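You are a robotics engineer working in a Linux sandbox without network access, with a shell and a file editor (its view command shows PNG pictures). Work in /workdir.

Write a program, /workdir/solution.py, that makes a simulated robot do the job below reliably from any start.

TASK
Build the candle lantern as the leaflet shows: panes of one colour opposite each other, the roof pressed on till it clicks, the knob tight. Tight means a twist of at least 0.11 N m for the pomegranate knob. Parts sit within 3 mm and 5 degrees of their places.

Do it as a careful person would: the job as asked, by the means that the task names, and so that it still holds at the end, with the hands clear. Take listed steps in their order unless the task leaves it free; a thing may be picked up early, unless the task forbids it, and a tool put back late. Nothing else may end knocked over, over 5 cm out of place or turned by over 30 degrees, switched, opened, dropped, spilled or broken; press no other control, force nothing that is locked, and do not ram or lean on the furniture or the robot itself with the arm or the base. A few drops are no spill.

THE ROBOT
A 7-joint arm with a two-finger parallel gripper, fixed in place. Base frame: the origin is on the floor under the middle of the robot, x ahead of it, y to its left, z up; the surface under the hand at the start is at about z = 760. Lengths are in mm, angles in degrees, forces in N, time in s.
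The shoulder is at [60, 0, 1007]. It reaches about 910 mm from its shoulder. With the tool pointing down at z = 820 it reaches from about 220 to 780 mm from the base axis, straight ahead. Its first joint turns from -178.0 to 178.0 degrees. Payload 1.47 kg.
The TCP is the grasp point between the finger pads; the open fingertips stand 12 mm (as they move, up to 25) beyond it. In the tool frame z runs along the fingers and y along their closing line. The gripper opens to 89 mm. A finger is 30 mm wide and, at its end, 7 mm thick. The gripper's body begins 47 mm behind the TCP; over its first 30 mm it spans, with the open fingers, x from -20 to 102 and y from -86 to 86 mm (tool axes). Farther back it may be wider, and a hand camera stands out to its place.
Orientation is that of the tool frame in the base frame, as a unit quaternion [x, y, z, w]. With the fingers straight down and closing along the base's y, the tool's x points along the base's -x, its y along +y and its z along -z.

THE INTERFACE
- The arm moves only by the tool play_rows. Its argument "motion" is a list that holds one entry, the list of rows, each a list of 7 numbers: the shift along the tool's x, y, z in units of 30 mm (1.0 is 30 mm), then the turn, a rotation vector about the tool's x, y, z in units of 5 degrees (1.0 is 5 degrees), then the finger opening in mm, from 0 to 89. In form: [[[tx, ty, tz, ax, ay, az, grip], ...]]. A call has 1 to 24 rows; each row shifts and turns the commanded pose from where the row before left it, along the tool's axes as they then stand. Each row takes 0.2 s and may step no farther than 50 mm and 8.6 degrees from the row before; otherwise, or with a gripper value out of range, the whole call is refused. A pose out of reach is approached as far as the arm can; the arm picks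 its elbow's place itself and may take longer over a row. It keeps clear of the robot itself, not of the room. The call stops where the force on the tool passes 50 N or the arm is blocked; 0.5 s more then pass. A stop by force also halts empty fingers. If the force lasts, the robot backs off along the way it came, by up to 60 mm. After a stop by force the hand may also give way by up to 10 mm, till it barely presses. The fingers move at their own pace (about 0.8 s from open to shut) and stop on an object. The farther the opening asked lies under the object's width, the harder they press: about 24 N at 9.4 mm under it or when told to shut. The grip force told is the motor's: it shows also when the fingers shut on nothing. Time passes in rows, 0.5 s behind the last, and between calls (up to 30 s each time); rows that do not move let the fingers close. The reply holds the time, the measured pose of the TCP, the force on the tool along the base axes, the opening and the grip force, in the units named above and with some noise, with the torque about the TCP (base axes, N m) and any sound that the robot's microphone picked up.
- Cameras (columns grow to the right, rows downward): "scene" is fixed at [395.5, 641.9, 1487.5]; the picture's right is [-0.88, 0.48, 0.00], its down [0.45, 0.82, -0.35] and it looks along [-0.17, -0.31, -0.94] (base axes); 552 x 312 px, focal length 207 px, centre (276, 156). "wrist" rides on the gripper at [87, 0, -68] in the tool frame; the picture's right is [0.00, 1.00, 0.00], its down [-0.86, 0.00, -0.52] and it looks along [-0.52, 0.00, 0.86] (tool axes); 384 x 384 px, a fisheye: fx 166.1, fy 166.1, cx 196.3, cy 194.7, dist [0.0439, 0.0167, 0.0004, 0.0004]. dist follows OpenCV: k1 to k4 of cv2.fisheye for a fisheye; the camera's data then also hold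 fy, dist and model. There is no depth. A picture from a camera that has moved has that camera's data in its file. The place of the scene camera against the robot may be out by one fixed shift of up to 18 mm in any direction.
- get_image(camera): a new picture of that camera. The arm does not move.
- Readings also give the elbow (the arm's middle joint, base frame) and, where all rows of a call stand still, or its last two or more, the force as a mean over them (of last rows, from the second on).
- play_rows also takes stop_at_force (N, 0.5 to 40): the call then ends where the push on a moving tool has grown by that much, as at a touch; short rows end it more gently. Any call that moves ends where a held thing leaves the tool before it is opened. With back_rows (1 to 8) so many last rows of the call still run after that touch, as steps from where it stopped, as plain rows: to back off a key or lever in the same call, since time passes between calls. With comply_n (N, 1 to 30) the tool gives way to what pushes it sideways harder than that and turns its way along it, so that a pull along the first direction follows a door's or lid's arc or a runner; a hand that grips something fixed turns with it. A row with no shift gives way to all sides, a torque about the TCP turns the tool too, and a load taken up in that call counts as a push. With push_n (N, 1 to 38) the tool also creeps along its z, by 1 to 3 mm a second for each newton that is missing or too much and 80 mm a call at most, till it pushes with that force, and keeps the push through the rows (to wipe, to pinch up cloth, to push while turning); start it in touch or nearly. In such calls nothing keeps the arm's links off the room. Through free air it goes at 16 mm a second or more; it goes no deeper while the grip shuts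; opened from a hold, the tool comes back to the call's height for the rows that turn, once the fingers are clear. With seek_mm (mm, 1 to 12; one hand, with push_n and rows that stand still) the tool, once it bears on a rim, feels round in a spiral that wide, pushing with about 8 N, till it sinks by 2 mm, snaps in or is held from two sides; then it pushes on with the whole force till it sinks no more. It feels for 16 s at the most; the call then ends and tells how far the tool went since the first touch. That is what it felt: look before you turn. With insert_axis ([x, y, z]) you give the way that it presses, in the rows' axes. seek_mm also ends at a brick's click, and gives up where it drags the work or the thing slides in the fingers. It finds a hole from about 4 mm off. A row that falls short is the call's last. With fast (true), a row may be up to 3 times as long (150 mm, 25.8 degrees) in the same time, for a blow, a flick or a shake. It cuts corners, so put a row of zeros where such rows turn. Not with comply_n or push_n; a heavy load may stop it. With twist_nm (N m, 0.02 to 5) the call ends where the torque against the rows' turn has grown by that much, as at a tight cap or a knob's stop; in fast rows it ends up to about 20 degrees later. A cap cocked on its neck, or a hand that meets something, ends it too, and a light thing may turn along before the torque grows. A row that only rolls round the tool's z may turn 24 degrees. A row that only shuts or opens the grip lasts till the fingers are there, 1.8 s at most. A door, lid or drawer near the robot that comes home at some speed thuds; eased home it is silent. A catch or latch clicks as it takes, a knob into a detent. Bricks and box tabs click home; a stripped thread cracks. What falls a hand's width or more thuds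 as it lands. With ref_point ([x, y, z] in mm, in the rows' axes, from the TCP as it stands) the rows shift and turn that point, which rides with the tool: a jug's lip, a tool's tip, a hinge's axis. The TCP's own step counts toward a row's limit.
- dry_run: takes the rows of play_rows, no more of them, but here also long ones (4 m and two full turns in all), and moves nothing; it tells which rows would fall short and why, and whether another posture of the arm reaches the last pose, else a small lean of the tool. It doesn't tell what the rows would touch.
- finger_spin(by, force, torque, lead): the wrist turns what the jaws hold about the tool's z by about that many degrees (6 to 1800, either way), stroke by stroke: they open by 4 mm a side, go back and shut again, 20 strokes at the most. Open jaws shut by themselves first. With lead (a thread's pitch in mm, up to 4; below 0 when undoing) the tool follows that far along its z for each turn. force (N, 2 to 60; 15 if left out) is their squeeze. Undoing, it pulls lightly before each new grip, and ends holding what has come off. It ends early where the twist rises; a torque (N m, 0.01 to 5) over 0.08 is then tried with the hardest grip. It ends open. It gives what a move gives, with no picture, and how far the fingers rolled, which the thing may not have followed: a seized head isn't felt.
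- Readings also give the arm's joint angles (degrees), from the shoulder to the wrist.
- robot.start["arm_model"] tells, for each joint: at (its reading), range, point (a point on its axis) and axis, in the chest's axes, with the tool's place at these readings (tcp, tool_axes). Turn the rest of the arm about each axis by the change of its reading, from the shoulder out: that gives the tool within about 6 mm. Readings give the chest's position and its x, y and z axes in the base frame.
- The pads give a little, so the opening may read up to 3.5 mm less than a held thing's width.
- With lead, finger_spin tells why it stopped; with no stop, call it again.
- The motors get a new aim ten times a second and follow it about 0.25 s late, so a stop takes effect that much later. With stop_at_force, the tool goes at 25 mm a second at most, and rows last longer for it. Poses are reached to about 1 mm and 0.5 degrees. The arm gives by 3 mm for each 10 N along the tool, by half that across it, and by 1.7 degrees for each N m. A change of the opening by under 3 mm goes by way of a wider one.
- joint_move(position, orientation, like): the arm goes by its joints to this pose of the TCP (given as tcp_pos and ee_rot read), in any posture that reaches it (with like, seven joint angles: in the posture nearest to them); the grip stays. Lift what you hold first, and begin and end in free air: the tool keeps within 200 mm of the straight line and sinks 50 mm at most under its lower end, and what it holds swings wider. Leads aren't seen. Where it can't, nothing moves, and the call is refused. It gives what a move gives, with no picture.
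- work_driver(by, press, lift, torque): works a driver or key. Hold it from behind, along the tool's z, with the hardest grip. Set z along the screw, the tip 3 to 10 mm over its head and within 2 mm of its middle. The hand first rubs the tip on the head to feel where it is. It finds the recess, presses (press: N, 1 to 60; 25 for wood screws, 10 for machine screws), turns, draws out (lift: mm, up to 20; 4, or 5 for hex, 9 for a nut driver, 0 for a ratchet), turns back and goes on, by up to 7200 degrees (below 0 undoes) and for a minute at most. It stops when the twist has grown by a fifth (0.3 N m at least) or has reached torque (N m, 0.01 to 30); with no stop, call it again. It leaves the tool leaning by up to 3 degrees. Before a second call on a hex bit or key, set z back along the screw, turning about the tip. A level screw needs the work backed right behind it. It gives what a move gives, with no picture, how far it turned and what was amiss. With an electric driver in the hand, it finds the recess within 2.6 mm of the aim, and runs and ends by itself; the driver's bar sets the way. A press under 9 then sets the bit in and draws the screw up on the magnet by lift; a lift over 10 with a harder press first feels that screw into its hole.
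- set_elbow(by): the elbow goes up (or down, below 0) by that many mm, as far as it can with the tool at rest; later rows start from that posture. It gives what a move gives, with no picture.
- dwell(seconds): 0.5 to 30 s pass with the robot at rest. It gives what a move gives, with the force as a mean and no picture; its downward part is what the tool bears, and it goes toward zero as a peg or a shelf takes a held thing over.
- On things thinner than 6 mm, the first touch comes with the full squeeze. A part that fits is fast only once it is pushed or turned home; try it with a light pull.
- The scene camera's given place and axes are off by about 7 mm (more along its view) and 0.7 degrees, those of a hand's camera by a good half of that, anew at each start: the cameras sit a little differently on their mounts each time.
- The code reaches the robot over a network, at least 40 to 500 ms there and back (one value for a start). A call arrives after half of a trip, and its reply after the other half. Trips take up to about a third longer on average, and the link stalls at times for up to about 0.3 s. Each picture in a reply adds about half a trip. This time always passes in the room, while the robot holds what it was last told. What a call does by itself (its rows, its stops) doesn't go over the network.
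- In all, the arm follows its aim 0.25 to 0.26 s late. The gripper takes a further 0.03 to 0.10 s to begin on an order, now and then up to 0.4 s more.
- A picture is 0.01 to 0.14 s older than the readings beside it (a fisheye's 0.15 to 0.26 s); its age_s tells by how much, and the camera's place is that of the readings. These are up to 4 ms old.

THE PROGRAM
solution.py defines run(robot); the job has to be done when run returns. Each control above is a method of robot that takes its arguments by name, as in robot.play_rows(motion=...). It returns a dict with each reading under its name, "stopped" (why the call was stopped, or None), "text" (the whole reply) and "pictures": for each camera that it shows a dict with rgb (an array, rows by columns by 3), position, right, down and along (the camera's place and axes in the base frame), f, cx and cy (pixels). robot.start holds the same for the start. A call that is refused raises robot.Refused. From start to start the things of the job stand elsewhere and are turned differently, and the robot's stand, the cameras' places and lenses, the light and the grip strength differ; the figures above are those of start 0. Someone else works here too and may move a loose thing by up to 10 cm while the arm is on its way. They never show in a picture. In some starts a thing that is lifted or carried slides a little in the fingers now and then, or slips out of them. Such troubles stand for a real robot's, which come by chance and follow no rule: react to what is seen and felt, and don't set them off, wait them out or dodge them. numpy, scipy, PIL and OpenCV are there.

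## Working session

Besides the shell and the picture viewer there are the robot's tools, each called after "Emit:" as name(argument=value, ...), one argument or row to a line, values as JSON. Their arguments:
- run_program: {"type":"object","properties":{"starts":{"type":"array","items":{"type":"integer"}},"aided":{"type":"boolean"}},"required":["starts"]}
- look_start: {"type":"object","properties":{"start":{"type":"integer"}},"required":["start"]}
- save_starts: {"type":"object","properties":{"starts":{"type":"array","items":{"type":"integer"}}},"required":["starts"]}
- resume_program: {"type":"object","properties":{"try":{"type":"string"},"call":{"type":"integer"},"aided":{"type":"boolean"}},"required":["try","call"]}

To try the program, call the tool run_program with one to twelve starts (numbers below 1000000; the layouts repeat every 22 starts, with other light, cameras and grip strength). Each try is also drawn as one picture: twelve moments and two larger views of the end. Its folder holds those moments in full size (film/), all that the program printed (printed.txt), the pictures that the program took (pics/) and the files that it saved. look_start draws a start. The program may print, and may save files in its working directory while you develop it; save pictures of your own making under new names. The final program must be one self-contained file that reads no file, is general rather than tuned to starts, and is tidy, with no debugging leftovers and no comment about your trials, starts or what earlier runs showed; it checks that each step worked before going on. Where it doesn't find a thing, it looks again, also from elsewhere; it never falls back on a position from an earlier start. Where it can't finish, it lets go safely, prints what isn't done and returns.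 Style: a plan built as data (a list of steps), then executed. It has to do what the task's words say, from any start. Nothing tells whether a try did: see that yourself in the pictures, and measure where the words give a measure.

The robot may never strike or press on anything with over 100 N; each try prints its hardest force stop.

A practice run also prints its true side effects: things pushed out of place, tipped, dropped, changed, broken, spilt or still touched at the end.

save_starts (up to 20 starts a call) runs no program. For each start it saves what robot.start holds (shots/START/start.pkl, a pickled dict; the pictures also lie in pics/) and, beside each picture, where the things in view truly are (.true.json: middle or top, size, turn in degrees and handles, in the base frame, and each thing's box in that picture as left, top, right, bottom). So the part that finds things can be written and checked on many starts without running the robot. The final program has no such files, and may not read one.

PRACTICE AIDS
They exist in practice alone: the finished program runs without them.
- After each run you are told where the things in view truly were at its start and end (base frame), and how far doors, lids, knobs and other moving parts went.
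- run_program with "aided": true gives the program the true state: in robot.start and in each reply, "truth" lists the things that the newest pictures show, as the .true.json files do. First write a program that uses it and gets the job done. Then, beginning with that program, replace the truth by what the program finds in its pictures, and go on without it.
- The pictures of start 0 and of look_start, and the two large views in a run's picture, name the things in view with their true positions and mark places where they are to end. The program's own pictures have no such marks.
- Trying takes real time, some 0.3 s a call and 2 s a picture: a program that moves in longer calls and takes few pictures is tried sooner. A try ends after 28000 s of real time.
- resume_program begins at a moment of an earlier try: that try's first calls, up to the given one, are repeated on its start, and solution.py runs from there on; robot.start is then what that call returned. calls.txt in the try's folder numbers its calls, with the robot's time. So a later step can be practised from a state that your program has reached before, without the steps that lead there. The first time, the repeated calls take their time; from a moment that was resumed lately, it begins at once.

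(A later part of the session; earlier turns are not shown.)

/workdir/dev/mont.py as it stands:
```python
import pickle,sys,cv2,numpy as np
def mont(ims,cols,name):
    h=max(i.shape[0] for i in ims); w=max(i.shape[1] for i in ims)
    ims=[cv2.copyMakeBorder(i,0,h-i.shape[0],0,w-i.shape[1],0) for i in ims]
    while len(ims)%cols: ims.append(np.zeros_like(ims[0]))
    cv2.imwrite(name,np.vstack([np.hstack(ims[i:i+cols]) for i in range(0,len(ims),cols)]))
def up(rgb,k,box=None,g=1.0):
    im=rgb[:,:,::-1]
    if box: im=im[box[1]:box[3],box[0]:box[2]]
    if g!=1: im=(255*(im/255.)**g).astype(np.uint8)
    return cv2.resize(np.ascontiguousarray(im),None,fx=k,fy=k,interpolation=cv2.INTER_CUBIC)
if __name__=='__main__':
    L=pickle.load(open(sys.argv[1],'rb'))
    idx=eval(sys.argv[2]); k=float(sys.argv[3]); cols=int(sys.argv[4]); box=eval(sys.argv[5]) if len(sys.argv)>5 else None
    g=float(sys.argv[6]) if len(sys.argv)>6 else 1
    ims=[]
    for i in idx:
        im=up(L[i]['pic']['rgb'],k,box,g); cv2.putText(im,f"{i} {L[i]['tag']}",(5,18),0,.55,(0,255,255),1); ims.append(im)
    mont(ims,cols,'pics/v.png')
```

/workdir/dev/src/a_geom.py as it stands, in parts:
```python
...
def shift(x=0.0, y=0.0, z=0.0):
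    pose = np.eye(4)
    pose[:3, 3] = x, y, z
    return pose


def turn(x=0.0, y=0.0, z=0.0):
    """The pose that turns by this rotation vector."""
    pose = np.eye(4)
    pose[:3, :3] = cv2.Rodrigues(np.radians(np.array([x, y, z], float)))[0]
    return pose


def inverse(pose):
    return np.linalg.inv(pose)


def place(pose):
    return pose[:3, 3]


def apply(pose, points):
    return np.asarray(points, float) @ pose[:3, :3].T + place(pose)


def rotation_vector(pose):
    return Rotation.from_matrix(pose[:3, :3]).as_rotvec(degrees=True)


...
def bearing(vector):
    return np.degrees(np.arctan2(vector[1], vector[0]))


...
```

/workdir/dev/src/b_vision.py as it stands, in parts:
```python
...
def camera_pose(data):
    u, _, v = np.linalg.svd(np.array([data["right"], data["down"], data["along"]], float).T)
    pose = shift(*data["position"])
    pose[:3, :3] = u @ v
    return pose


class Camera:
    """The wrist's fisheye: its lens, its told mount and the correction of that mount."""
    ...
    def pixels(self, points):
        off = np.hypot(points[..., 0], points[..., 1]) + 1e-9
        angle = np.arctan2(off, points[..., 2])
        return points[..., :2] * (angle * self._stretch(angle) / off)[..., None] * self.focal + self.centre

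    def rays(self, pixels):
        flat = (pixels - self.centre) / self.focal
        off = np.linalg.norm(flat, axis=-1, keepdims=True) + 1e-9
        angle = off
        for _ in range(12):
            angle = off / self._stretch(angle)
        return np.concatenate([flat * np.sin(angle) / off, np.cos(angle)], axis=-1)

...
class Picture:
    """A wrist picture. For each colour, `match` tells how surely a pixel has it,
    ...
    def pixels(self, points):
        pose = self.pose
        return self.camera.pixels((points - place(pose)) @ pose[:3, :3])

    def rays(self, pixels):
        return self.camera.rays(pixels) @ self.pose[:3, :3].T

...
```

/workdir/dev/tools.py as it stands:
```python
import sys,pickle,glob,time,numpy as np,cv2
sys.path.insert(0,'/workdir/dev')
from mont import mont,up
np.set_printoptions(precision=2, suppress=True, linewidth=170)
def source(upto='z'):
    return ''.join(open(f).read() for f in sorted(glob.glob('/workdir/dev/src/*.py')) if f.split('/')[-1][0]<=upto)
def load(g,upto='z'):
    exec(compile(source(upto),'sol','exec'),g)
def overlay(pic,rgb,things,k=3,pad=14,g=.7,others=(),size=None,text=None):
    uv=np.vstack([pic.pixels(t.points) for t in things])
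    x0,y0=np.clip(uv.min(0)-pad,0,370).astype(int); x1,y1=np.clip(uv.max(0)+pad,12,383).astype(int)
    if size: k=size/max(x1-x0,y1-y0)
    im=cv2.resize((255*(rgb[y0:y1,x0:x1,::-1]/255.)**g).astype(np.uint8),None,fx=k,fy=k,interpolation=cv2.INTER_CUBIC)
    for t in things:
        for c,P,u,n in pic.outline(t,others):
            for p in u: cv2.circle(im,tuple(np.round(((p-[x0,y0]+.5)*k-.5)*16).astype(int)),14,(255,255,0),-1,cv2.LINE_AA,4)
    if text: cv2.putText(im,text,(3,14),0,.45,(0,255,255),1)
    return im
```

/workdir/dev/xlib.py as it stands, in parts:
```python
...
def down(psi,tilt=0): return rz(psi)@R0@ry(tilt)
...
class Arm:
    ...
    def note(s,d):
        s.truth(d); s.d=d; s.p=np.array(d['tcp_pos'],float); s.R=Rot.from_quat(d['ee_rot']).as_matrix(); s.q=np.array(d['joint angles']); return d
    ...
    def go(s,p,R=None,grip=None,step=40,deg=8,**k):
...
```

View /workdir/pics/v.png

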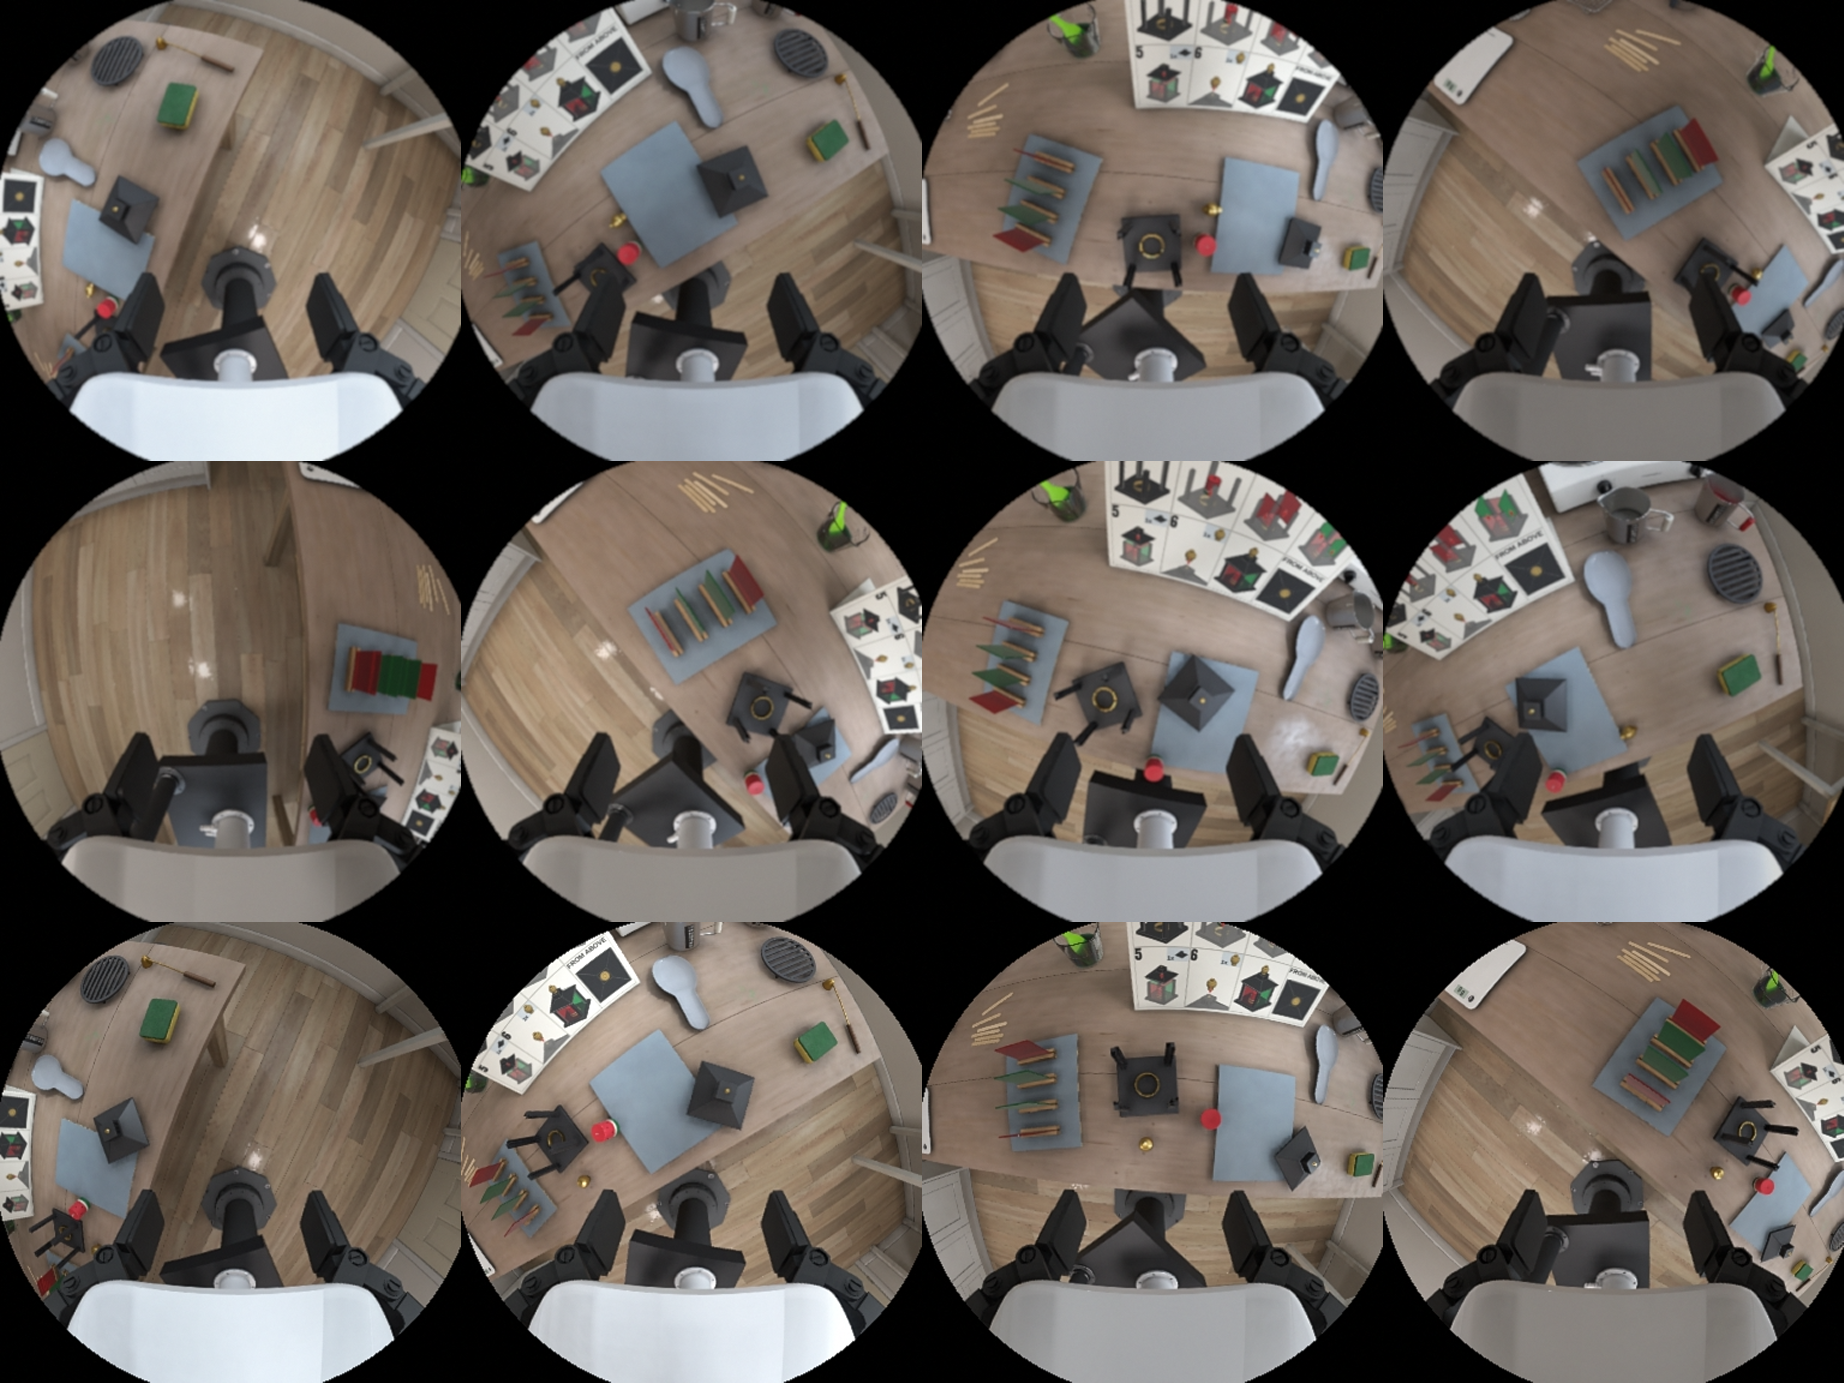

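```bash
cd /workdir; python3 - <<'E'
import sys; sys.path.insert(0,'dev')
from tools import *; load(globals(),'b')
for s in (101,104):
    L=pickle.load(open(f'runs/013_start{s}/d.pkl','rb'))
    for e in L:
        T=shift(*e['p']); T[:3,:3]=e['R']
        m=inverse(T)@camera_pose(e['pic'])
        d=place(m)-[87,0,-68]
        print(f"{e['tag']:24s}",e['p'],'tool',d,'base',e['R']@d,rotation_vector(m), round(bearing(e['R'][:,0])))
E
cat runs/013_start101/calls.txt | head -20; ls runs/013_start101 runs/013_start101/pics | head -30
```

```text
survey                   [ 460.5 -163.2 1096.5] tool [-1.11  0.18 -0.58] base [-1.22  0.3   0.16] [-24.38 -24.54  87.43] -22
survey                   [ 479.3  108.  1097. ] tool [-1.48 -0.15 -0.14] base [-1.44 -0.2  -0.37] [-24.29 -24.61  87.5 ] 14
survey                   [ 336.4  327.3 1096.2] tool [-1.2  -1.05 -0.18] base [-1.57 -0.24 -0.24] [-24.32 -24.46  87.5 ] 50
survey                   [  93.   427.7 1097.5] tool [-0.64 -1.15  0.04] base [-1.19 -0.5  -0.26] [-24.3  -24.39  87.54] 86
f                        [ 294.7  298.3 1005.6] tool [-1.07 -0.38  0.1 ] base [-0.93 -0.65 -0.1 ] [-24.29 -24.42  87.57] 54
f                        [247.6 332.1 906.9] tool [-1.16  0.85  0.27] base [-1.44 -0.01 -0.27] [-24.44 -24.44  87.61] -36
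f                        [297.3 296.3 931.3] tool [-0.9  -0.57 -0.35] base [-1.03 -0.45  0.02] [-24.31 -24.47  87.68] 54
f                        [313.8 285.  905.1] tool [ 0.17 -0.78  0.09] base [-0.6  -0.53 -0.09] [-24.43 -24.22  87.61] 144
panes                    [123.4 510.7 931.3] tool [-0.2  -0.92  0.35] base [-0.72 -0.6  -0.35] [-24.29 -24.39  87.52] 117
panes                    [123.  507.6 930.2] tool [-1.37  0.42  0.09] base [-1.39 -0.35 -0.09] [-24.38 -24.45  87.56] -3
high red glass pane      [ 96.  493.8 977.7] tool [-0.64 -0.56  0.1 ] base [-0.6 -0.6 -0.1] [-24.34 -24.42  87.63] 86
hover red glass pane     [ 98.5 494.9 904.6] tool [ 0.31 -0.19 -0.08] base [-0.29 -0.22  0.08] [-24.39 -24.19  87.48] -173
hover red glass pane     [ 96.7 496.  905. ] tool [-0.15 -0.82  0.64] base [-0.67 -0.5  -0.64] [-24.31 -24.44  87.46] 117
s pane grip              [ 97.7 495.  874.8] tool [-0.43 -0.78  0.25] base [-0.49 -0.74 -0.25] [-24.3  -24.42  87.68] 117
s pane lifted            [ 95.7 496.8 909.4] tool [-0.09 -0.27  0.18] base [-0.2  -0.2  -0.18] [-24.33 -24.37  87.59] 117
s pane over              [ 296.9  297.6 1012.1] tool [-0.93 -0.49 -0.11] base [-0.95 -0.46  0.11] [-24.4  -24.33  87.51] 54
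s pane back              [ 97.6 494.8 899.7] tool [-0.26 -0.68  0.25] base [-0.49 -0.54 -0.25] [-24.38 -24.37  87.53] 117
high lantern candle      [386.7 226.5 979.1] tool [-1.06 -0.33  0.42] base [-1.06 -0.34 -0.42] [-24.5  -24.39  87.58] 35
hover lantern candle     [387.1 232.8 904.6] tool [-0.26 -0.75  0.36] base [-0.66 -0.44 -0.36] [-24.39 -24.45  87.6 ] 105
hover lantern candle     [386.6 230.9 905.2] tool [-1.39 -0.41  0.12] base [-1.37 -0.45 -0.12] [-24.3  -24.39  87.39] 35
high lantern roof        [584.3  50.6 975.5] tool [-1.5   0.25  0.1 ] base [-1.47 -0.42 -0.09] [-24.31 -24.36  87.61] 6
hover lantern roof       [586.   51.  907.2] tool [-0.51 -0.51 -0.04] base [-0.33 -0.65  0.04] [-24.24 -24.45  87.7 ] 108
hover lantern roof       [585.3  52.5 905.6] tool [-1.74 -0.38  0.06] base [-1.6  -0.76 -0.06] [-24.35 -24.45  87.52] 38
n roof grip              [584.   50.5 834.1] tool [-1.13 -0.51  0.36] base [-1.2  -0.29 -0.36] [-24.32 -24.47  87.61] 38
n roof lifted            [ 584.7   51.6 1008.5] tool [-1.3  -0.22  0.21] base [-1.16 -0.62 -0.21] [-24.24 -24.51  87.57] 38
n roof over              [ 298.3  294.5 1011.6] tool [-1.35 -0.86  0.05] base [-1.49 -0.6  -0.05] [-24.36 -24.38  87.53] 54
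n roof back              [583.1  50.1 858.8] tool [-1.26 -0.7   0.48] base [-1.42 -0.22 -0.48] [-24.45 -24.47  87.51] 38
high pomegranate knob    [440.5 269.9 982.1] tool [-1.05 -0.77  0.62] base [-1.3   0.   -0.62] [-24.57 -24.4   87.59] 36
hover pomegranate knob   [446.9 276.9 904.2] tool [-0.56 -0.65  0.37] base [-0.47 -0.72 -0.36] [-24.3  -24.37  87.69] 106
hover pomegranate knob   [443.5 274.1 904.8] tool [-1.27 -0.42  0.4 ] base [-1.28 -0.4  -0.4 ] [-24.32 -24.43  87.51] 36
survey                   [  90.4  429.3 1096.6] tool [0.01 0.61 0.13] base [ 0.61  0.01 -0.12] [-24.36 -24.32  87.67] 86
survey                   [ 337.6  334.7 1099.2] tool [0.64 0.36 0.89] base [ 0.86  0.46 -0.61] [-24.42 -24.45  87.67] 50
survey                   [ 479.7  102.7 1092.7] tool [ 0.07 -0.26  0.64] base [ 0.21  0.33 -0.58] [-24.29 -24.33  87.75] 14
survey                   [ 459.1 -160.7 1099.4] tool [-0.26 -0.9   0.68] base [ 0.32  0.84 -0.74] [-24.35 -24.41  87.71] -22
f                        [ 416.8  194.7 1012.2] tool [0.5  0.08 0.27] base [ 0.47  0.2  -0.27] [-24.28 -24.46  87.6 ] 33
f                        [384.7 252.4 902.5] tool [-0.42 -0.93  0.  ] base [0.56 0.86 0.  ] [-24.37 -24.5   87.81] -57
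f                        [416.3 199.5 929.3] tool [ 0.23 -0.21  0.61] base [ 0.24  0.41 -0.49] [-24.36 -24.44  87.59] 33
f                        [427.3 184.7 904.4] tool [-0.58  0.9   0.28] base [ 1.07  0.01 -0.27] [-24.37 -24.29  87.75] 123
panes                    [388.1 445.2 931.3] tool [-0.15  0.6   0.19] base [ 0.57 -0.23 -0.2 ] [-24.42 -24.19  87.6 ] 82
panes                    [388.  445.1 928.6] tool [-0.79  0.59  0.14] base [ 0.99 -0.03 -0.14] [-24.42 -24.29  87.59] 142
high red glass pane      [356.7 449.4 979.7] tool [-0.03  0.57  0.31] base [ 0.45 -0.34 -0.31] [-24.28 -24.37  87.6 ] 56
hover red glass pane     [358.  449.4 904.2] tool [-1.26  1.08  0.62] base [ 1.62  0.37 -0.63] [-24.41 -24.46  87.69] 152
hover red glass pane     [358.5 447.4 903.8] tool [0.17 0.85 0.21] base [ 0.86  0.06 -0.21] [-24.45 -24.28  87.75] 82
s pane grip              [359.4 448.2 875.5] tool [0.26 0.73 0.21] base [ 0.76  0.16 -0.21] [-24.35 -24.37  87.6 ] 82
s pane lifted            [ 358.   449.9 1007.3] tool [0.47 0.79 0.2 ] base [ 0.85  0.35 -0.2 ] [-24.36 -24.37  87.7 ] 82
s pane over              [ 416.2  199.5 1011.9] tool [ 1.11  0.44 -0.13] base [1.17 0.24 0.13] [-24.27 -24.61  87.77] 33
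s pane back              [359.2 448.6 900.9] tool [-0.04  0.63  0.3 ] base [ 0.62 -0.13 -0.3 ] [-24.36 -24.35  87.68] 82
high lantern candle      [293.4  59.  978.1] tool [-0.08 -0.33  0.32] base [-0.17  0.3  -0.32] [-24.41 -24.24  87.74] 15
hover lantern candle     [298.1  62.5 907.5] tool [0.06 0.78 0.42] base [ 0.78 -0.01 -0.42] [-24.37 -24.38  87.67] 85
hover lantern candle     [295.9  61.7 905.3] tool [ 0.41 -0.27  0.4 ] base [ 0.33  0.36 -0.4 ] [-24.35 -24.39  87.58] 15
candle grip              [296.3  61.7 816.7] tool [ 0.38 -0.5   0.13] base [ 0.24  0.58 -0.13] [-24.33 -24.36  87.63] 15
candle lifted            [ 295.    62.8 1008.6] tool [ 0.44 -0.24 -0.09] base [0.36 0.35 0.09] [-24.24 -24.43  87.59] 15
candle over              [ 416.5  199.2 1012. ] tool [ 0.25 -0.35  0.08] base [ 0.02  0.43 -0.08] [-24.34 -24.29  87.64] 33
candle back              [297.6  62.9 842. ] tool [ 0.42 -0.32  0.41] base [ 0.33  0.41 -0.41] [-24.37 -24.52  87.6 ] 14
high lantern roof        [475.7  16.6 980. ] tool [ 0.23 -0.13  0.01] base [ 0.22  0.13 -0.02] [-24.24 -24.46  87.6 ] 2
hover lantern roof       [474.9  14.8 903. ] tool [0.67 0.3  0.37] base [ 0.68  0.28 -0.37] [-24.36 -24.41  87.7 ] 46
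hover lantern roof       [474.7  16.3 905. ] tool [-0.21 -0.85  0.34] base [ 0.16  0.86 -0.33] [-24.35 -24.35  87.55] -24
n roof grip              [474.6  16.7 837.3] tool [-0.08 -0.75  0.33] base [ 0.23  0.72 -0.34] [-24.3  -24.51  87.64] -24
n roof lifted            [ 477.2   16.2 1010.4] tool [-0.03 -0.87  0.3 ] base [ 0.33  0.8  -0.3 ] [-24.39 -24.38  87.59] -24
n roof over              [ 419.5  201.6 1007.1] tool [ 0.71 -0.53 -0.05] base [0.3  0.84 0.05] [-24.39 -24.37  87.58] 33
n roof back              [474.6  16.  862.8] tool [ 0.11 -0.59  0.27] base [ 0.34  0.49 -0.27] [-24.26 -24.46  87.59] -24
high pomegranate knob    [ 348.3 -144.7  982.8] tool [ 0.12 -0.6   0.13] base [ 0.38  0.49 -0.13] [-24.33 -24.41  87.69] -27
hover pomegranate knob   [ 347.  -146.9  903.8] tool [0.49 0.16 0.43] base [ 0.47  0.22 -0.43] [-24.43 -24.36  87.74] 43
hover pomegranate knob   [ 346.2 -143.9  905. ] tool [-0.03 -0.72  0.47] base [ 0.3   0.66 -0.47] [-24.37 -24.44  87.63] -27
1 1.0 s play_rows
2 6.4 s play_rows
3 7.9 s play_rows
4 8.0 s get_image
5 10.1 s play_rows
6 10.2 s get_image
7 12.3 s play_rows
8 12.4 s get_image
9 15.2 s play_rows
10 15.4 s get_image
11 18.2 s play_rows
12 18.3 s get_image
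13 22.2 s play_rows
14 22.3 s get_image
15 25.8 s play_rows
16 25.9 s get_image
17 29.4 s play_rows
18 29.5 s get_image
19 30.6 s play_rows
20 33.6 s play_rows
runs/013_start101:
calls.txt
d.pkl
film
film.png
pics
printed.txt
solution.py

runs/013_start101/pics:
000_scene.json
000_scene.png
000_wrist.json
000_wrist.png
005_wrist.json
005_wrist.png
007_wrist.json
007_wrist.png
010_wrist.json
010_wrist.png
012_wrist.json
012_wrist.png
015_wrist.json
015_wrist.png
017_wrist.json
017_wrist.png
020_wrist.json
020_wrist.png
022_wrist.json
022_wrist.png
```

```bash
cd /workdir; cat dev/xlib.py > solution.py; cat >> solution.py <<'E'
def run(robot):
    a=Arm(robot)
    def cam():
        pic=robot.get_image(camera='wrist')['pictures']['wrist']
        R=np.array([pic['right'],pic['down'],pic['along']]).T
        return np.array(pic['position']),R
    for p,psi in (([300,300,950],200),([310,300,950],110),([310,300,950],290),([550,50,900],180),([550,50,900],90)):
        a.go(p,down(psi)); print('go',a.p,Rot.from_matrix(a.R@down(psi).T).as_rotvec(degrees=True))
        for i in range(3):
            c,R=cam(); print('   cam',c-down(psi)@[86.5,0,-67.8],Rot.from_matrix(R@(down(psi)@Rot.from_rotvec([-24.4,-24.41,87.57],degrees=True).as_matrix()).T).as_rotvec(degrees=True))
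            d=robot.dwell(seconds=.5); a.note(d); print('   tcp',a.p,Rot.from_matrix(a.R@down(psi).T).as_rotvec(degrees=True),d['ee_rot'])
        for i in range(2):
            a.note(robot.play_rows(motion=[[[0,0,0,0,0,0,89]]])); print('   row',a.p)
E
```

```text
(no output)
```

Emit:
run_program(
  starts=[101],
  aided=true,
)

```text
start 101: the program ran to its end; ended at 47 s after 45 calls; force stops 0; side effects: none; picture: runs/014_start101/film.png
truly, at the start (base frame, mm): lantern frame middle [297.0, 296.0, 819.0], turned -36.0 degrees; lantern candle middle [386.0, 230.0, 786.0], turned 134.0 degrees; red glass pane middle [97.0, 495.0, 821.0], turned -63.0 degrees; green glass pane middle [149.0, 522.0, 821.0], turned -63.0 degrees; red glass pane middle [252.0, 575.0, 821.0], turned -63.0 degrees; green glass pane middle [200.0, 549.0, 821.0], turned -63.0 degrees; lantern roof middle [585.0, 51.0, 799.0], turned 128.0 degrees; pomegranate knob middle [444.0, 274.0, 775.0], turned 18.0 degrees; lantern roof board middle [520.0, 181.0, 764.0], turned -45.0 degrees
truly, at the end (base frame, mm): lantern frame middle [297.0, 296.0, 819.0], turned -36.0 degrees; lantern candle middle [386.0, 230.0, 786.0], turned 134.0 degrees; red glass pane middle [97.0, 495.0, 821.0], turned -63.0 degrees; green glass pane middle [149.0, 522.0, 821.0], turned -63.0 degrees; red glass pane middle [252.0, 575.0, 821.0], turned -63.0 degrees; green glass pane middle [200.0, 549.0, 821.0], turned -63.0 degrees; lantern roof middle [585.0, 51.0, 799.0], turned 128.0 degrees; pomegranate knob middle [444.0, 274.0, 775.0], turned 18.0 degrees; lantern roof board middle [520.0, 181.0, 764.0], turned -45.0 degrees; sponge middle [746.0, -145.0,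 776.0]; spoon rest middle [774.0, 181.0, 774.0], turned 39.0 degrees; candle snuffer middle [868.0, -221.0, 775.0], turned -141.0 degrees; steel wax pitcher middle [947.0, 204.0, 808.0], turned 105.0 degrees; trivet middle [962.0, -42.0, 769.0], turned -40.0 degrees
go [299.  300.7 948.8] [ 0.04 -0.23 -0.19]
   cam [297.92 300.52 949.  ] [ 0.17 -0.12 -0.03]
   tcp [298.9 300.5 949. ] [ 0.15 -0.21  0.04] [0.985, 0.174, 0.002, -0.001]
   cam [297.82 300.52 949.1 ] [ 0.2  -0.12  0.08]
   tcp [299.  300.5 949. ] [ 0.15 -0.21  0.04] [0.985, 0.174, 0.002, -0.001]
   cam [297.82 300.52 949.1 ] [ 0.2  -0.12  0.08]
   tcp [299.  300.5 949. ] [ 0.15 -0.21  0.04] [0.985, 0.174, 0.002, -0.001]
   row [299.  300.5 949. ]
   row [299.  300.6 949. ]
go [310.5 299.3 950. ] [0.16 0.03 0.04]
   cam [309.52 299.28 949.5 ] [0.14 0.08 0.1 ]
   tcp [310.5 299.3 949.9] [0.16 0.03 0.2 ] [0.82, -0.572, -0.001, -0.001]
   cam [309.72 299.38 949.4 ] [0.14 0.09 0.21]
   tcp [310.5 299.2 949.9] [0.16 0.03 0.2 ] [0.82, -0.572, -0.001, -0.001]
   cam [309.72 299.38 949.4 ] [0.14 0.09 0.21]
   tcp [310.5 299.3 949.9] [0.16 0.03 0.2 ] [0.82, -0.572, -0.001, -0.001]
   row [310.5 299.3 950. ]
   row [310.5 299.2 949.9]
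go [310.7 299.2 950.2] [-0.03  0.16  0.36]
   cam [309.38 299.22 950.  ] [0.03 0.2  0.29]
   tcp [310.9 299.1 950.2] [-0.03  0.16  0.2 ] [0.572, 0.82, -0.001, -0.001]
   cam [309.68 299.22 950.  ] [0.03 0.2  0.21]
   tcp [310.9 299.1 950.2] [-0.03  0.16  0.2 ] [0.572, 0.82, -0.001, -0.001]
   cam [309.68 299.22 950.  ] [0.03 0.2  0.21]
   tcp [310.9 299.2 950.2] [-0.03  0.16  0.2 ] [0.572, 0.82, -0.001, -0.001]
   row [310.9 299.1 950.2]
   row [310.9 299.1 950.2]
go [552.3  50.1 897.2] [ 0.11  0.23 -0.11]
   cam [551.6  49.4 896.7] [ 0.14  0.2  -0.08]
   tcp [551.8  50.3 897. ] [0.11 0.11 0.  ] [1.0, 0.0, -0.001, -0.001]
   cam [551.   49.9 896.9] [0.14 0.14 0.04]
   tcp [551.8  50.3 897. ] [0.11 0.11 0.  ] [1.0, 0.0, -0.001, -0.001]
   cam [551.   49.9 896.9] [0.13 0.15 0.05]
   tcp [551.8  50.3 897. ] [0.11 0.11 0.  ] [1.0, 0.0, -0.001, -0.001]
   row [551.8  50.3 897. ]
   row [551.8  50.3 897. ]
go [548.3  49.4 901.8] [ 0.16 -0.    0.16]
   cam [547.7  48.9 901.5] [0.23 0.04 0.14]
   tcp [548.3  49.5 901.8] [ 0.16 -0.    0.16] [0.708, -0.706, -0.001, -0.001]
   cam [547.9  48.9 901.5] [0.22 0.04 0.26]
   tcp [548.3  49.5 901.8] [ 0.16 -0.    0.16] [0.708, -0.706, -0.001, -0.001]
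   cam [547.9  48.9 901.5] [0.22 0.04 0.26]
   tcp [548.3  49.5 901.8] [ 0.16 -0.    0.16] [0.708, -0.706, -0.001, -0.001]
   row [548.3  49.5 901.8]
   row [548.3  49.5 901.8]
```

```bash
cd /workdir; cat > dev/t2.py <<'E'
from tools import *; load(globals(),'b')
W=[]
for s in range(40):
    d=pickle.load(open(f'shots/{s}/start.pkl','rb')); rgb=d['pictures']['wrist']['rgb'].astype(float)
    w=np.median(rgb[335:365,170:220].reshape(-1,3),0); W.append(w)
W=np.array(W); print((W/W.sum(1,keepdims=True)*300).round(1).T); print(W.mean(1).round())
def things(e):
    t=e['truth']; t=t['things'] if isinstance(t,dict) else t
    return t
def pose(t,h): return shift(*t['centre'])@turn(z=t['yaw'])@shift(z=-h/2)
for f in sorted(glob.glob('runs/013*/d.pkl'))+sorted(glob.glob('runs/007*/e3.pkl')):
    L=pickle.load(open(f,'rb')); e=L[0]; T=shift(*e['p']); T[:3,:3]=e['R']; cam=Camera(e['pic'],T)
    S={}
    for e in L[:8]:
        p=Picture(cam,e['pic'],e['w']); rgb=e['pic']['rgb'].astype(float); tot=rgb.sum(2); o=(p.open>0); o[290:]=0; us=np.percentile(tot[o],65)
        def add(k,P):
            u=np.round(p.pixels(P)).astype(int); u=u[(u>0).all(1)&(u<383).all(1)]; u=u[o[u[:,1],u[:,0]]]; c=rgb[u[:,1],u[:,0]]; t=c.sum(1)
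            S.setdefault(k,[]).append(np.c_[t/us,(c[:,0]-c[:,2])/t,(c[:,0]-2*c[:,1]+c[:,2])/t])
        g=np.random.uniform(-1,1,(100,2))
        for t in things(e):
            if t['name']=='lantern frame':
                add('frame',apply(pose(t,119),np.c_[g*50,np.full(100,14)]))
                a=np.random.uniform(0,4,100); P=np.array([apply(turn(z=90*int(x)),[72,(x%1-.5)*130,0]) for x in a]); add('shadow',apply(pose(t,119),P))
            if t['name']=='lantern roof': add('roof',apply(pose(t,66),np.c_[g*48,np.full(100,25)]))
            if t['name']=='lantern roof board': add('board',apply(pose(t,9),np.c_[g*90,np.full(100,9)]))
        add('all',place(p.pose)+p.rays(np.random.uniform(80,280,(200,2))))
    print(f, np.median(rgb[335:365,170:220].reshape(-1,3),0))
    for k,v in S.items():
        v=np.vstack(v); print(f'   {k:7s}',*[np.percentile(v[:,i],(15,50,85)) for i in range(3)])
E
python3 dev/t2.py
```

```text
[[100.5 100.4 106.3 102.5 103.3 104.  108.9  96.2 105.7 101.2 105.7 106.2 104.3 110.6 106.  103.  101.8 102.9 100.3 102.8 103.1 105.1 105.8 104.5 100.  105.4 106.6
  106.9 103.2 100.5 109.  100.2 103.8 105.6 102.1 102.4 102.1 103.6 102.1 102. ]
 [ 99.8  99.8 100.   99.5  99.4 100.2  99.5  99.8  99.1  99.4  98.9 100.  100.2  98.2  99.6 100.  100.   99.2 100.3  99.8  99.7 100.2 100.2 100.2  99.7  99.6 100.5
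   99.6  99.7 100.   97.6 100.2  98.8  99.3  99.8 100.   99.8  99.3  99.6  99.8]
 [ 99.8  99.8  93.7  98.   97.2  95.8  91.7 104.   95.3  99.4  95.5  93.8  95.5  91.2  94.4  97.   98.2  97.9  99.3  97.4  97.2  94.7  94.   95.4 100.3  95.   93.
   93.5  97.1  99.5  93.3  99.6  97.5  95.1  98.1  97.6  98.1  97.1  98.3  98.2]]
[145. 150. 143. 200. 181. 158. 192. 168. 212. 161. 176. 178. 171. 129. 190. 135. 165. 161. 192. 167. 203. 182. 144. 210. 200. 154. 147. 164. 198. 182. 184. 186. 160.
 190. 178. 164. 174. 183. 157. 183.]
runs/013_start101/d.pkl [135. 127. 121.]
   frame   [0.32 0.41 0.53] [-0.02  0.    0.1 ] [-0.02  0.01  0.02]
   shadow  [0.47 0.73 0.9 ] [0.06 0.08 0.09] [0.01 0.02 0.03]
   roof    [0.37 0.5  0.66] [-0.04 -0.02  0.  ] [0.   0.01 0.02]
   all     [0.44 0.88 1.07] [-0.02  0.08  0.11] [-0.    0.01  0.02]
   board   [0.91 1.16 1.29] [-0.07 -0.07 -0.06] [-0.01 -0.    0.  ]
runs/013_start102/d.pkl [130. 122. 113.]
   frame   [0.29 0.38 0.49] [-0.02  0.    0.12] [-0.03  0.01  0.02]
   shadow  [0.45 0.67 0.82] [0.05 0.08 0.1 ] [0.01 0.01 0.02]
   roof    [0.29 0.4  0.54] [-0.02  0.01  0.05] [0.   0.01 0.02]
   all     [0.42 0.88 1.09] [-0.02  0.08  0.11] [-0.01  0.01  0.02]
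   board   [0.97 1.11 1.3 ] [-0.06 -0.06 -0.05] [-0.01 -0.    0.  ]
runs/013_start103/d.pkl [153. 144. 140.]
   frame   [0.3  0.39 0.49] [-0.02 -0.01  0.1 ] [-0.01  0.03  0.04]
   shadow  [0.48 0.74 0.89] [0.05 0.08 0.09] [0.02 0.03 0.04]
   roof    [0.36 0.55 0.84] [-0.06 -0.04 -0.01] [0.02 0.03 0.03]
   all     [0.4  0.88 1.08] [-0.02  0.07  0.1 ] [0.01 0.02 0.03]
   board   [0.4  0.73 1.27] [-0.08 -0.06 -0.01] [0.01 0.02 0.03]
runs/013_start104/d.pkl [155. 148. 142.]
   frame   [0.32 0.42 0.53] [-0.02  0.    0.1 ] [-0.03  0.01  0.02]
   shadow  [0.34 0.7  0.88] [0.04 0.07 0.09] [0.01 0.02 0.02]
   roof    [0.3  0.47 0.71] [-0.05 -0.03  0.  ] [0.   0.01 0.02]
   all     [0.42 0.91 1.11] [-0.02  0.07  0.11] [-0.01  0.01  0.02]
   board   [0.35 0.94 1.17] [-0.06 -0.05 -0.01] [-0.    0.    0.01]
runs/013_start105/d.pkl [124. 119. 115.]
   frame   [0.32 0.43 0.53] [-0.03 -0.01  0.05] [-0.02  0.01  0.02]
   shadow  [0.44 0.76 0.9 ] [0.03 0.07 0.09] [0.01 0.02 0.02]
   roof    [0.31 0.44 0.66] [-0.05 -0.03  0.01] [0.   0.01 0.02]
   board   [0.71 1.19 1.36] [-0.08 -0.07 -0.06] [-0.01 -0.    0.  ]
   all     [0.46 0.89 1.09] [-0.03  0.07  0.1 ] [-0.    0.01  0.02]
runs/013_start106/d.pkl [138. 129. 123.]
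   frame   [0.3  0.38 0.53] [-0.02 -0.01  0.05] [-0.01  0.01  0.02]
   shadow  [0.49 0.76 0.96] [0.06 0.08 0.1 ] [0.01 0.02 0.02]
   roof    [0.34 0.52 1.1 ] [-0.03 -0.01  0.02] [0.   0.01 0.01]
   all     [0.46 0.91 1.1 ] [-0.01  0.08  0.11] [-0.    0.01  0.02]
   board   [1.   1.2  1.44] [-0.06 -0.06 -0.05] [-0.01 -0.   -0.  ]Traceback (most recent call last):
  File "/workdir/dev/t2.py", line 15, in <module>
    p=Picture(cam,e['pic'],e['w']); rgb=e['pic']['rgb'].astype(float); tot=rgb.sum(2); o=(p.open>0); o[290:]=0; us=np.percentile(tot[o],65)
  File "sol", line 261, in __init__
IndexError: boolean index did not match indexed array along axis 0; size of axis is 312 but size of corresponding boolean axis is 384
```

```bash
cd /workdir; cat > dev/t3.py <<'E'
from tools import *; load(globals(),'b')
import json
def pose(t,h): return shift(*t['centre'])@turn(z=t['yaw'])@shift(z=-h/2)
for s in range(40):
    d=pickle.load(open(f'shots/{s}/start.pkl','rb')); T=shift(*d['tcp_pos']); T[:3,:3]=Rotation.from_quat(d['ee_rot']).as_matrix()
    pic=d['pictures']['wrist']; cam=Camera(pic,T); p=Picture(cam,pic,89)
    tr=json.load(open(f'shots/{s}/pics/000_wrist.true.json')); tr=tr['things'] if isinstance(tr,dict) else tr
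    rgb=pic['rgb'].astype(float); o=p.open>0; o[290:]=0; us=np.percentile(rgb.sum(2)[o],65); S={}
    def add(k,P):
        u=np.round(p.pixels(P)).astype(int); u=u[(u>0).all(1)&(u<383).all(1)]; u=u[o[u[:,1],u[:,0]]]; c=rgb[u[:,1],u[:,0]]; t=c.sum(1)
        if len(u)>20: S[k]=np.median(np.c_[t/us,(c[:,0]-c[:,2])/t,(c[:,0]-2*c[:,1]+c[:,2])/t],0)
    g=np.random.uniform(-1,1,(200,2))
    for t in tr:
        if t['name']=='lantern frame': add('frame',apply(pose(t,119),np.c_[g*50,np.full(200,14)]))
        if t['name']=='lantern roof': add('roof',apply(pose(t,66),np.c_[g*48,np.full(200,25)]))
        if t['name']=='lantern roof board': add('board',apply(pose(t,9),np.c_[g*90,np.full(200,9)]))
    add('all',place(p.pose)+p.rays(np.random.uniform(60,320,(600,2))))
    print(s,round(us),d['tcp_pos'],*[f'{k}{v}' for k,v in sorted(S.items())])
E
python3 dev/t3.py
```

```text
0 349 [6.2, 497.9, 1023.1] all[0.9  0.07 0.01] frame[ 0.48 -0.05  0.01]
1 447 [442.9, 298.3, 1038.2] all[0.96 0.03 0.01] board[ 1.11 -0.08  0.  ] frame[ 0.33 -0.03  0.01] roof[ 0.46 -0.04  0.01]
2 400 [39.0, 363.1, 1108.5] all[0.86 0.07 0.01] frame[ 0.45 -0.01  0.01] roof[ 0.48 -0.03  0.  ]
3 495 [413.7, 207.7, 1062.1] all[0.98 0.05 0.  ] board[ 0.71 -0.06 -0.  ] frame[ 0.33 -0.01  0.01] roof[ 0.49 -0.02  0.01]
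4 439 [407.4, 321.6, 1078.9] all[0.96 0.04 0.01] board[ 0.75 -0.07  0.  ] frame[ 0.34 -0.01  0.01] roof[ 0.51 -0.04  0.01]
5 394 [-84.0, 512.8, 1089.6] all[0.92 0.09 0.01] frame[ 0.49 -0.    0.  ] roof[ 0.6  -0.03  0.01]
6 428 [371.9, 122.2, 1074.1] all[0.96 0.09 0.01] board[ 1.16 -0.05 -0.  ] frame[0.3  0.03 0.01] roof[0.41 0.02 0.01]
7 397 [449.2, -97.0, 1047.6] all[0.97 0.02 0.  ] board[ 1.03 -0.1  -0.  ] frame[ 0.31 -0.04  0.  ] roof[ 0.42 -0.04  0.01]
8 367 [162.5, 486.5, 1103.6] all[0.84 0.11 0.02] frame[0.39 0.01 0.02] roof[ 0.45 -0.03  0.02]
9 338 [438.0, 257.8, 1044.0] all[0.92 0.07 0.01] frame[ 0.4  -0.02  0.01] roof[ 0.62 -0.03  0.01]
10 394 [303.3, 381.8, 1024.6] all[0.95 0.07 0.02] board[ 1.04 -0.05  0.01] frame[0.47 0.   0.02] roof[0.43 0.01 0.02]
11 339 [97.9, 445.0, 1090.4] all[0.83 0.12 0.  ] frame[0.36 0.03 0.01] roof[ 0.39 -0.01  0.01]
12 418 [105.9, 367.4, 1058.7] all[0.87 0.07 0.  ] frame[ 0.47 -0.04  0.01] roof[ 0.54 -0.05  0.01]
13 309 [385.6, 369.2, 1068.5] all[0.94 0.08 0.03] board[ 1.12 -0.04  0.01] frame[0.42 0.04 0.03] roof[0.53 0.02 0.03]
14 407 [-113.8, 418.3, 1060.9] all[0.84 0.11 0.  ] frame[ 0.53  0.01 -0.  ] roof[0.4  0.03 0.  ]
15 301 [219.8, 424.3, 1087.8] all[0.9  0.05 0.01] frame[ 0.41 -0.02  0.01] roof[ 0.58 -0.03  0.01]
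16 338 [442.2, 219.4, 1015.1] all[0.93 0.06 0.01] board[ 0.99 -0.07 -0.  ] frame[ 0.36 -0.01  0.01] roof[ 0.52 -0.02  0.01]
17 390 [458.0, 32.6, 1014.4] all[0.86 0.05 0.01] board[ 1.16 -0.06  0.  ] frame[0.32 0.01 0.01] roof[ 0.4  -0.01  0.01]
18 491 [444.2, 129.7, 1013.6] all[ 0.98  0.05 -0.  ] board[ 1.09 -0.08 -0.01] frame[ 0.34 -0.02  0.01] roof[ 0.41 -0.03  0.  ]
19 360 [232.2, 311.8, 1099.5] all[0.87 0.09 0.01] frame[ 0.41 -0.01  0.01] roof[ 0.68 -0.03  0.01]
20 428 [458.0, 65.4, 1031.5] all[0.88 0.04 0.01] board[ 1.07 -0.05 -0.  ] frame[0.31 0.01 0.01] roof[0.54 0.   0.01]
21 397 [181.1, 473.9, 1051.1] all[0.84 0.06 0.01] frame[ 0.43 -0.02  0.01] roof[ 0.6  -0.02  0.01]
22 356 [26.8, 514.7, 1064.5] all[0.93 0.09 0.01] frame[0.48 0.01 0.01]
23 471 [413.0, 209.0, 1045.8] all[0.97 0.06 0.  ] board[ 1.01 -0.06 -0.01] frame[0.34 0.   0.01] roof[0.49 0.   0.  ]
24 441 [348.0, 135.3, 1100.0] all[0.98 0.04 0.01] board[ 0.82 -0.09  0.01] frame[ 0.35 -0.04  0.01] roof[ 0.54 -0.05  0.01]
25 370 [46.5, 517.1, 1029.5] all[0.91 0.08 0.01] frame[0.49 0.02 0.01] roof[ 0.5  -0.02  0.01]
26 328 [-107.2, 406.0, 1053.4] all[0.83 0.12 0.  ] frame[0.45 0.02 0.  ]
27 368 [-2.6, 401.7, 1046.6] all[0.86 0.09 0.02] frame[ 0.46 -0.01  0.01] roof[ 0.41 -0.03  0.02]
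28 472 [-31.8, 470.0, 1027.9] all[0.92 0.08 0.01] frame[ 0.52 -0.03  0.01]
29 430 [451.9, -42.8, 1098.3] all[0.93 0.05 0.01] board[ 0.88 -0.07 -0.  ] frame[ 0.32 -0.01  0.01] roof[ 0.37 -0.01  0.01]
30 451 [424.5, -49.1, 1107.1] all[0.95 0.11 0.03] board[ 0.82 -0.01  0.01] frame[0.3  0.06 0.03] roof[0.49 0.03 0.03]
31 329 [362.2, 391.9, 1101.4] all[0.91 0.08 0.  ] frame[ 0.43 -0.03  0.  ] roof[ 0.57 -0.06  0.  ]
32 422 [409.1, 235.2, 1051.2] all[0.95 0.06 0.01] board[ 1.01 -0.06  0.  ] frame[0.39 0.   0.02] roof[0.43 0.   0.01]
33 357 [211.7, 421.4, 1090.3] all[0.88 0.11 0.01] frame[0.41 0.01 0.01] roof[0.35 0.   0.02]
34 388 [349.0, 404.4, 1118.0] all[0.95 0.05 0.01] board[ 0.99 -0.07 -0.  ] frame[ 0.41 -0.02  0.01] roof[ 0.51 -0.02  0.01]
35 374 [183.3, 417.7, 1075.5] all[0.89 0.04 0.01] frame[ 0.44 -0.04  0.01] roof[ 1.   -0.06  0.01]
36 411 [429.7, 288.4, 1090.7] all[0.97 0.04 0.01] board[ 1.05 -0.07 -0.  ] frame[ 0.3  -0.02  0.01] roof[0.35 0.   0.01]
37 384 [372.2, 122.0, 1074.0] all[0.96 0.07 0.01] board[ 0.74 -0.07  0.01] frame[0.31 0.   0.02] roof[ 0.45 -0.03  0.02]
38 356 [441.7, -14.4, 1110.4] all[0.92 0.05 0.01] board[ 0.85 -0.06  0.  ] frame[0.29 0.   0.01] roof[ 0.42 -0.02  0.01]
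39 388 [390.3, -34.9, 1056.2] all[0.89 0.06 0.01] board[ 1.2  -0.07 -0.  ] frame[0.31 0.   0.01] roof[0.41 0.   0.01]
```

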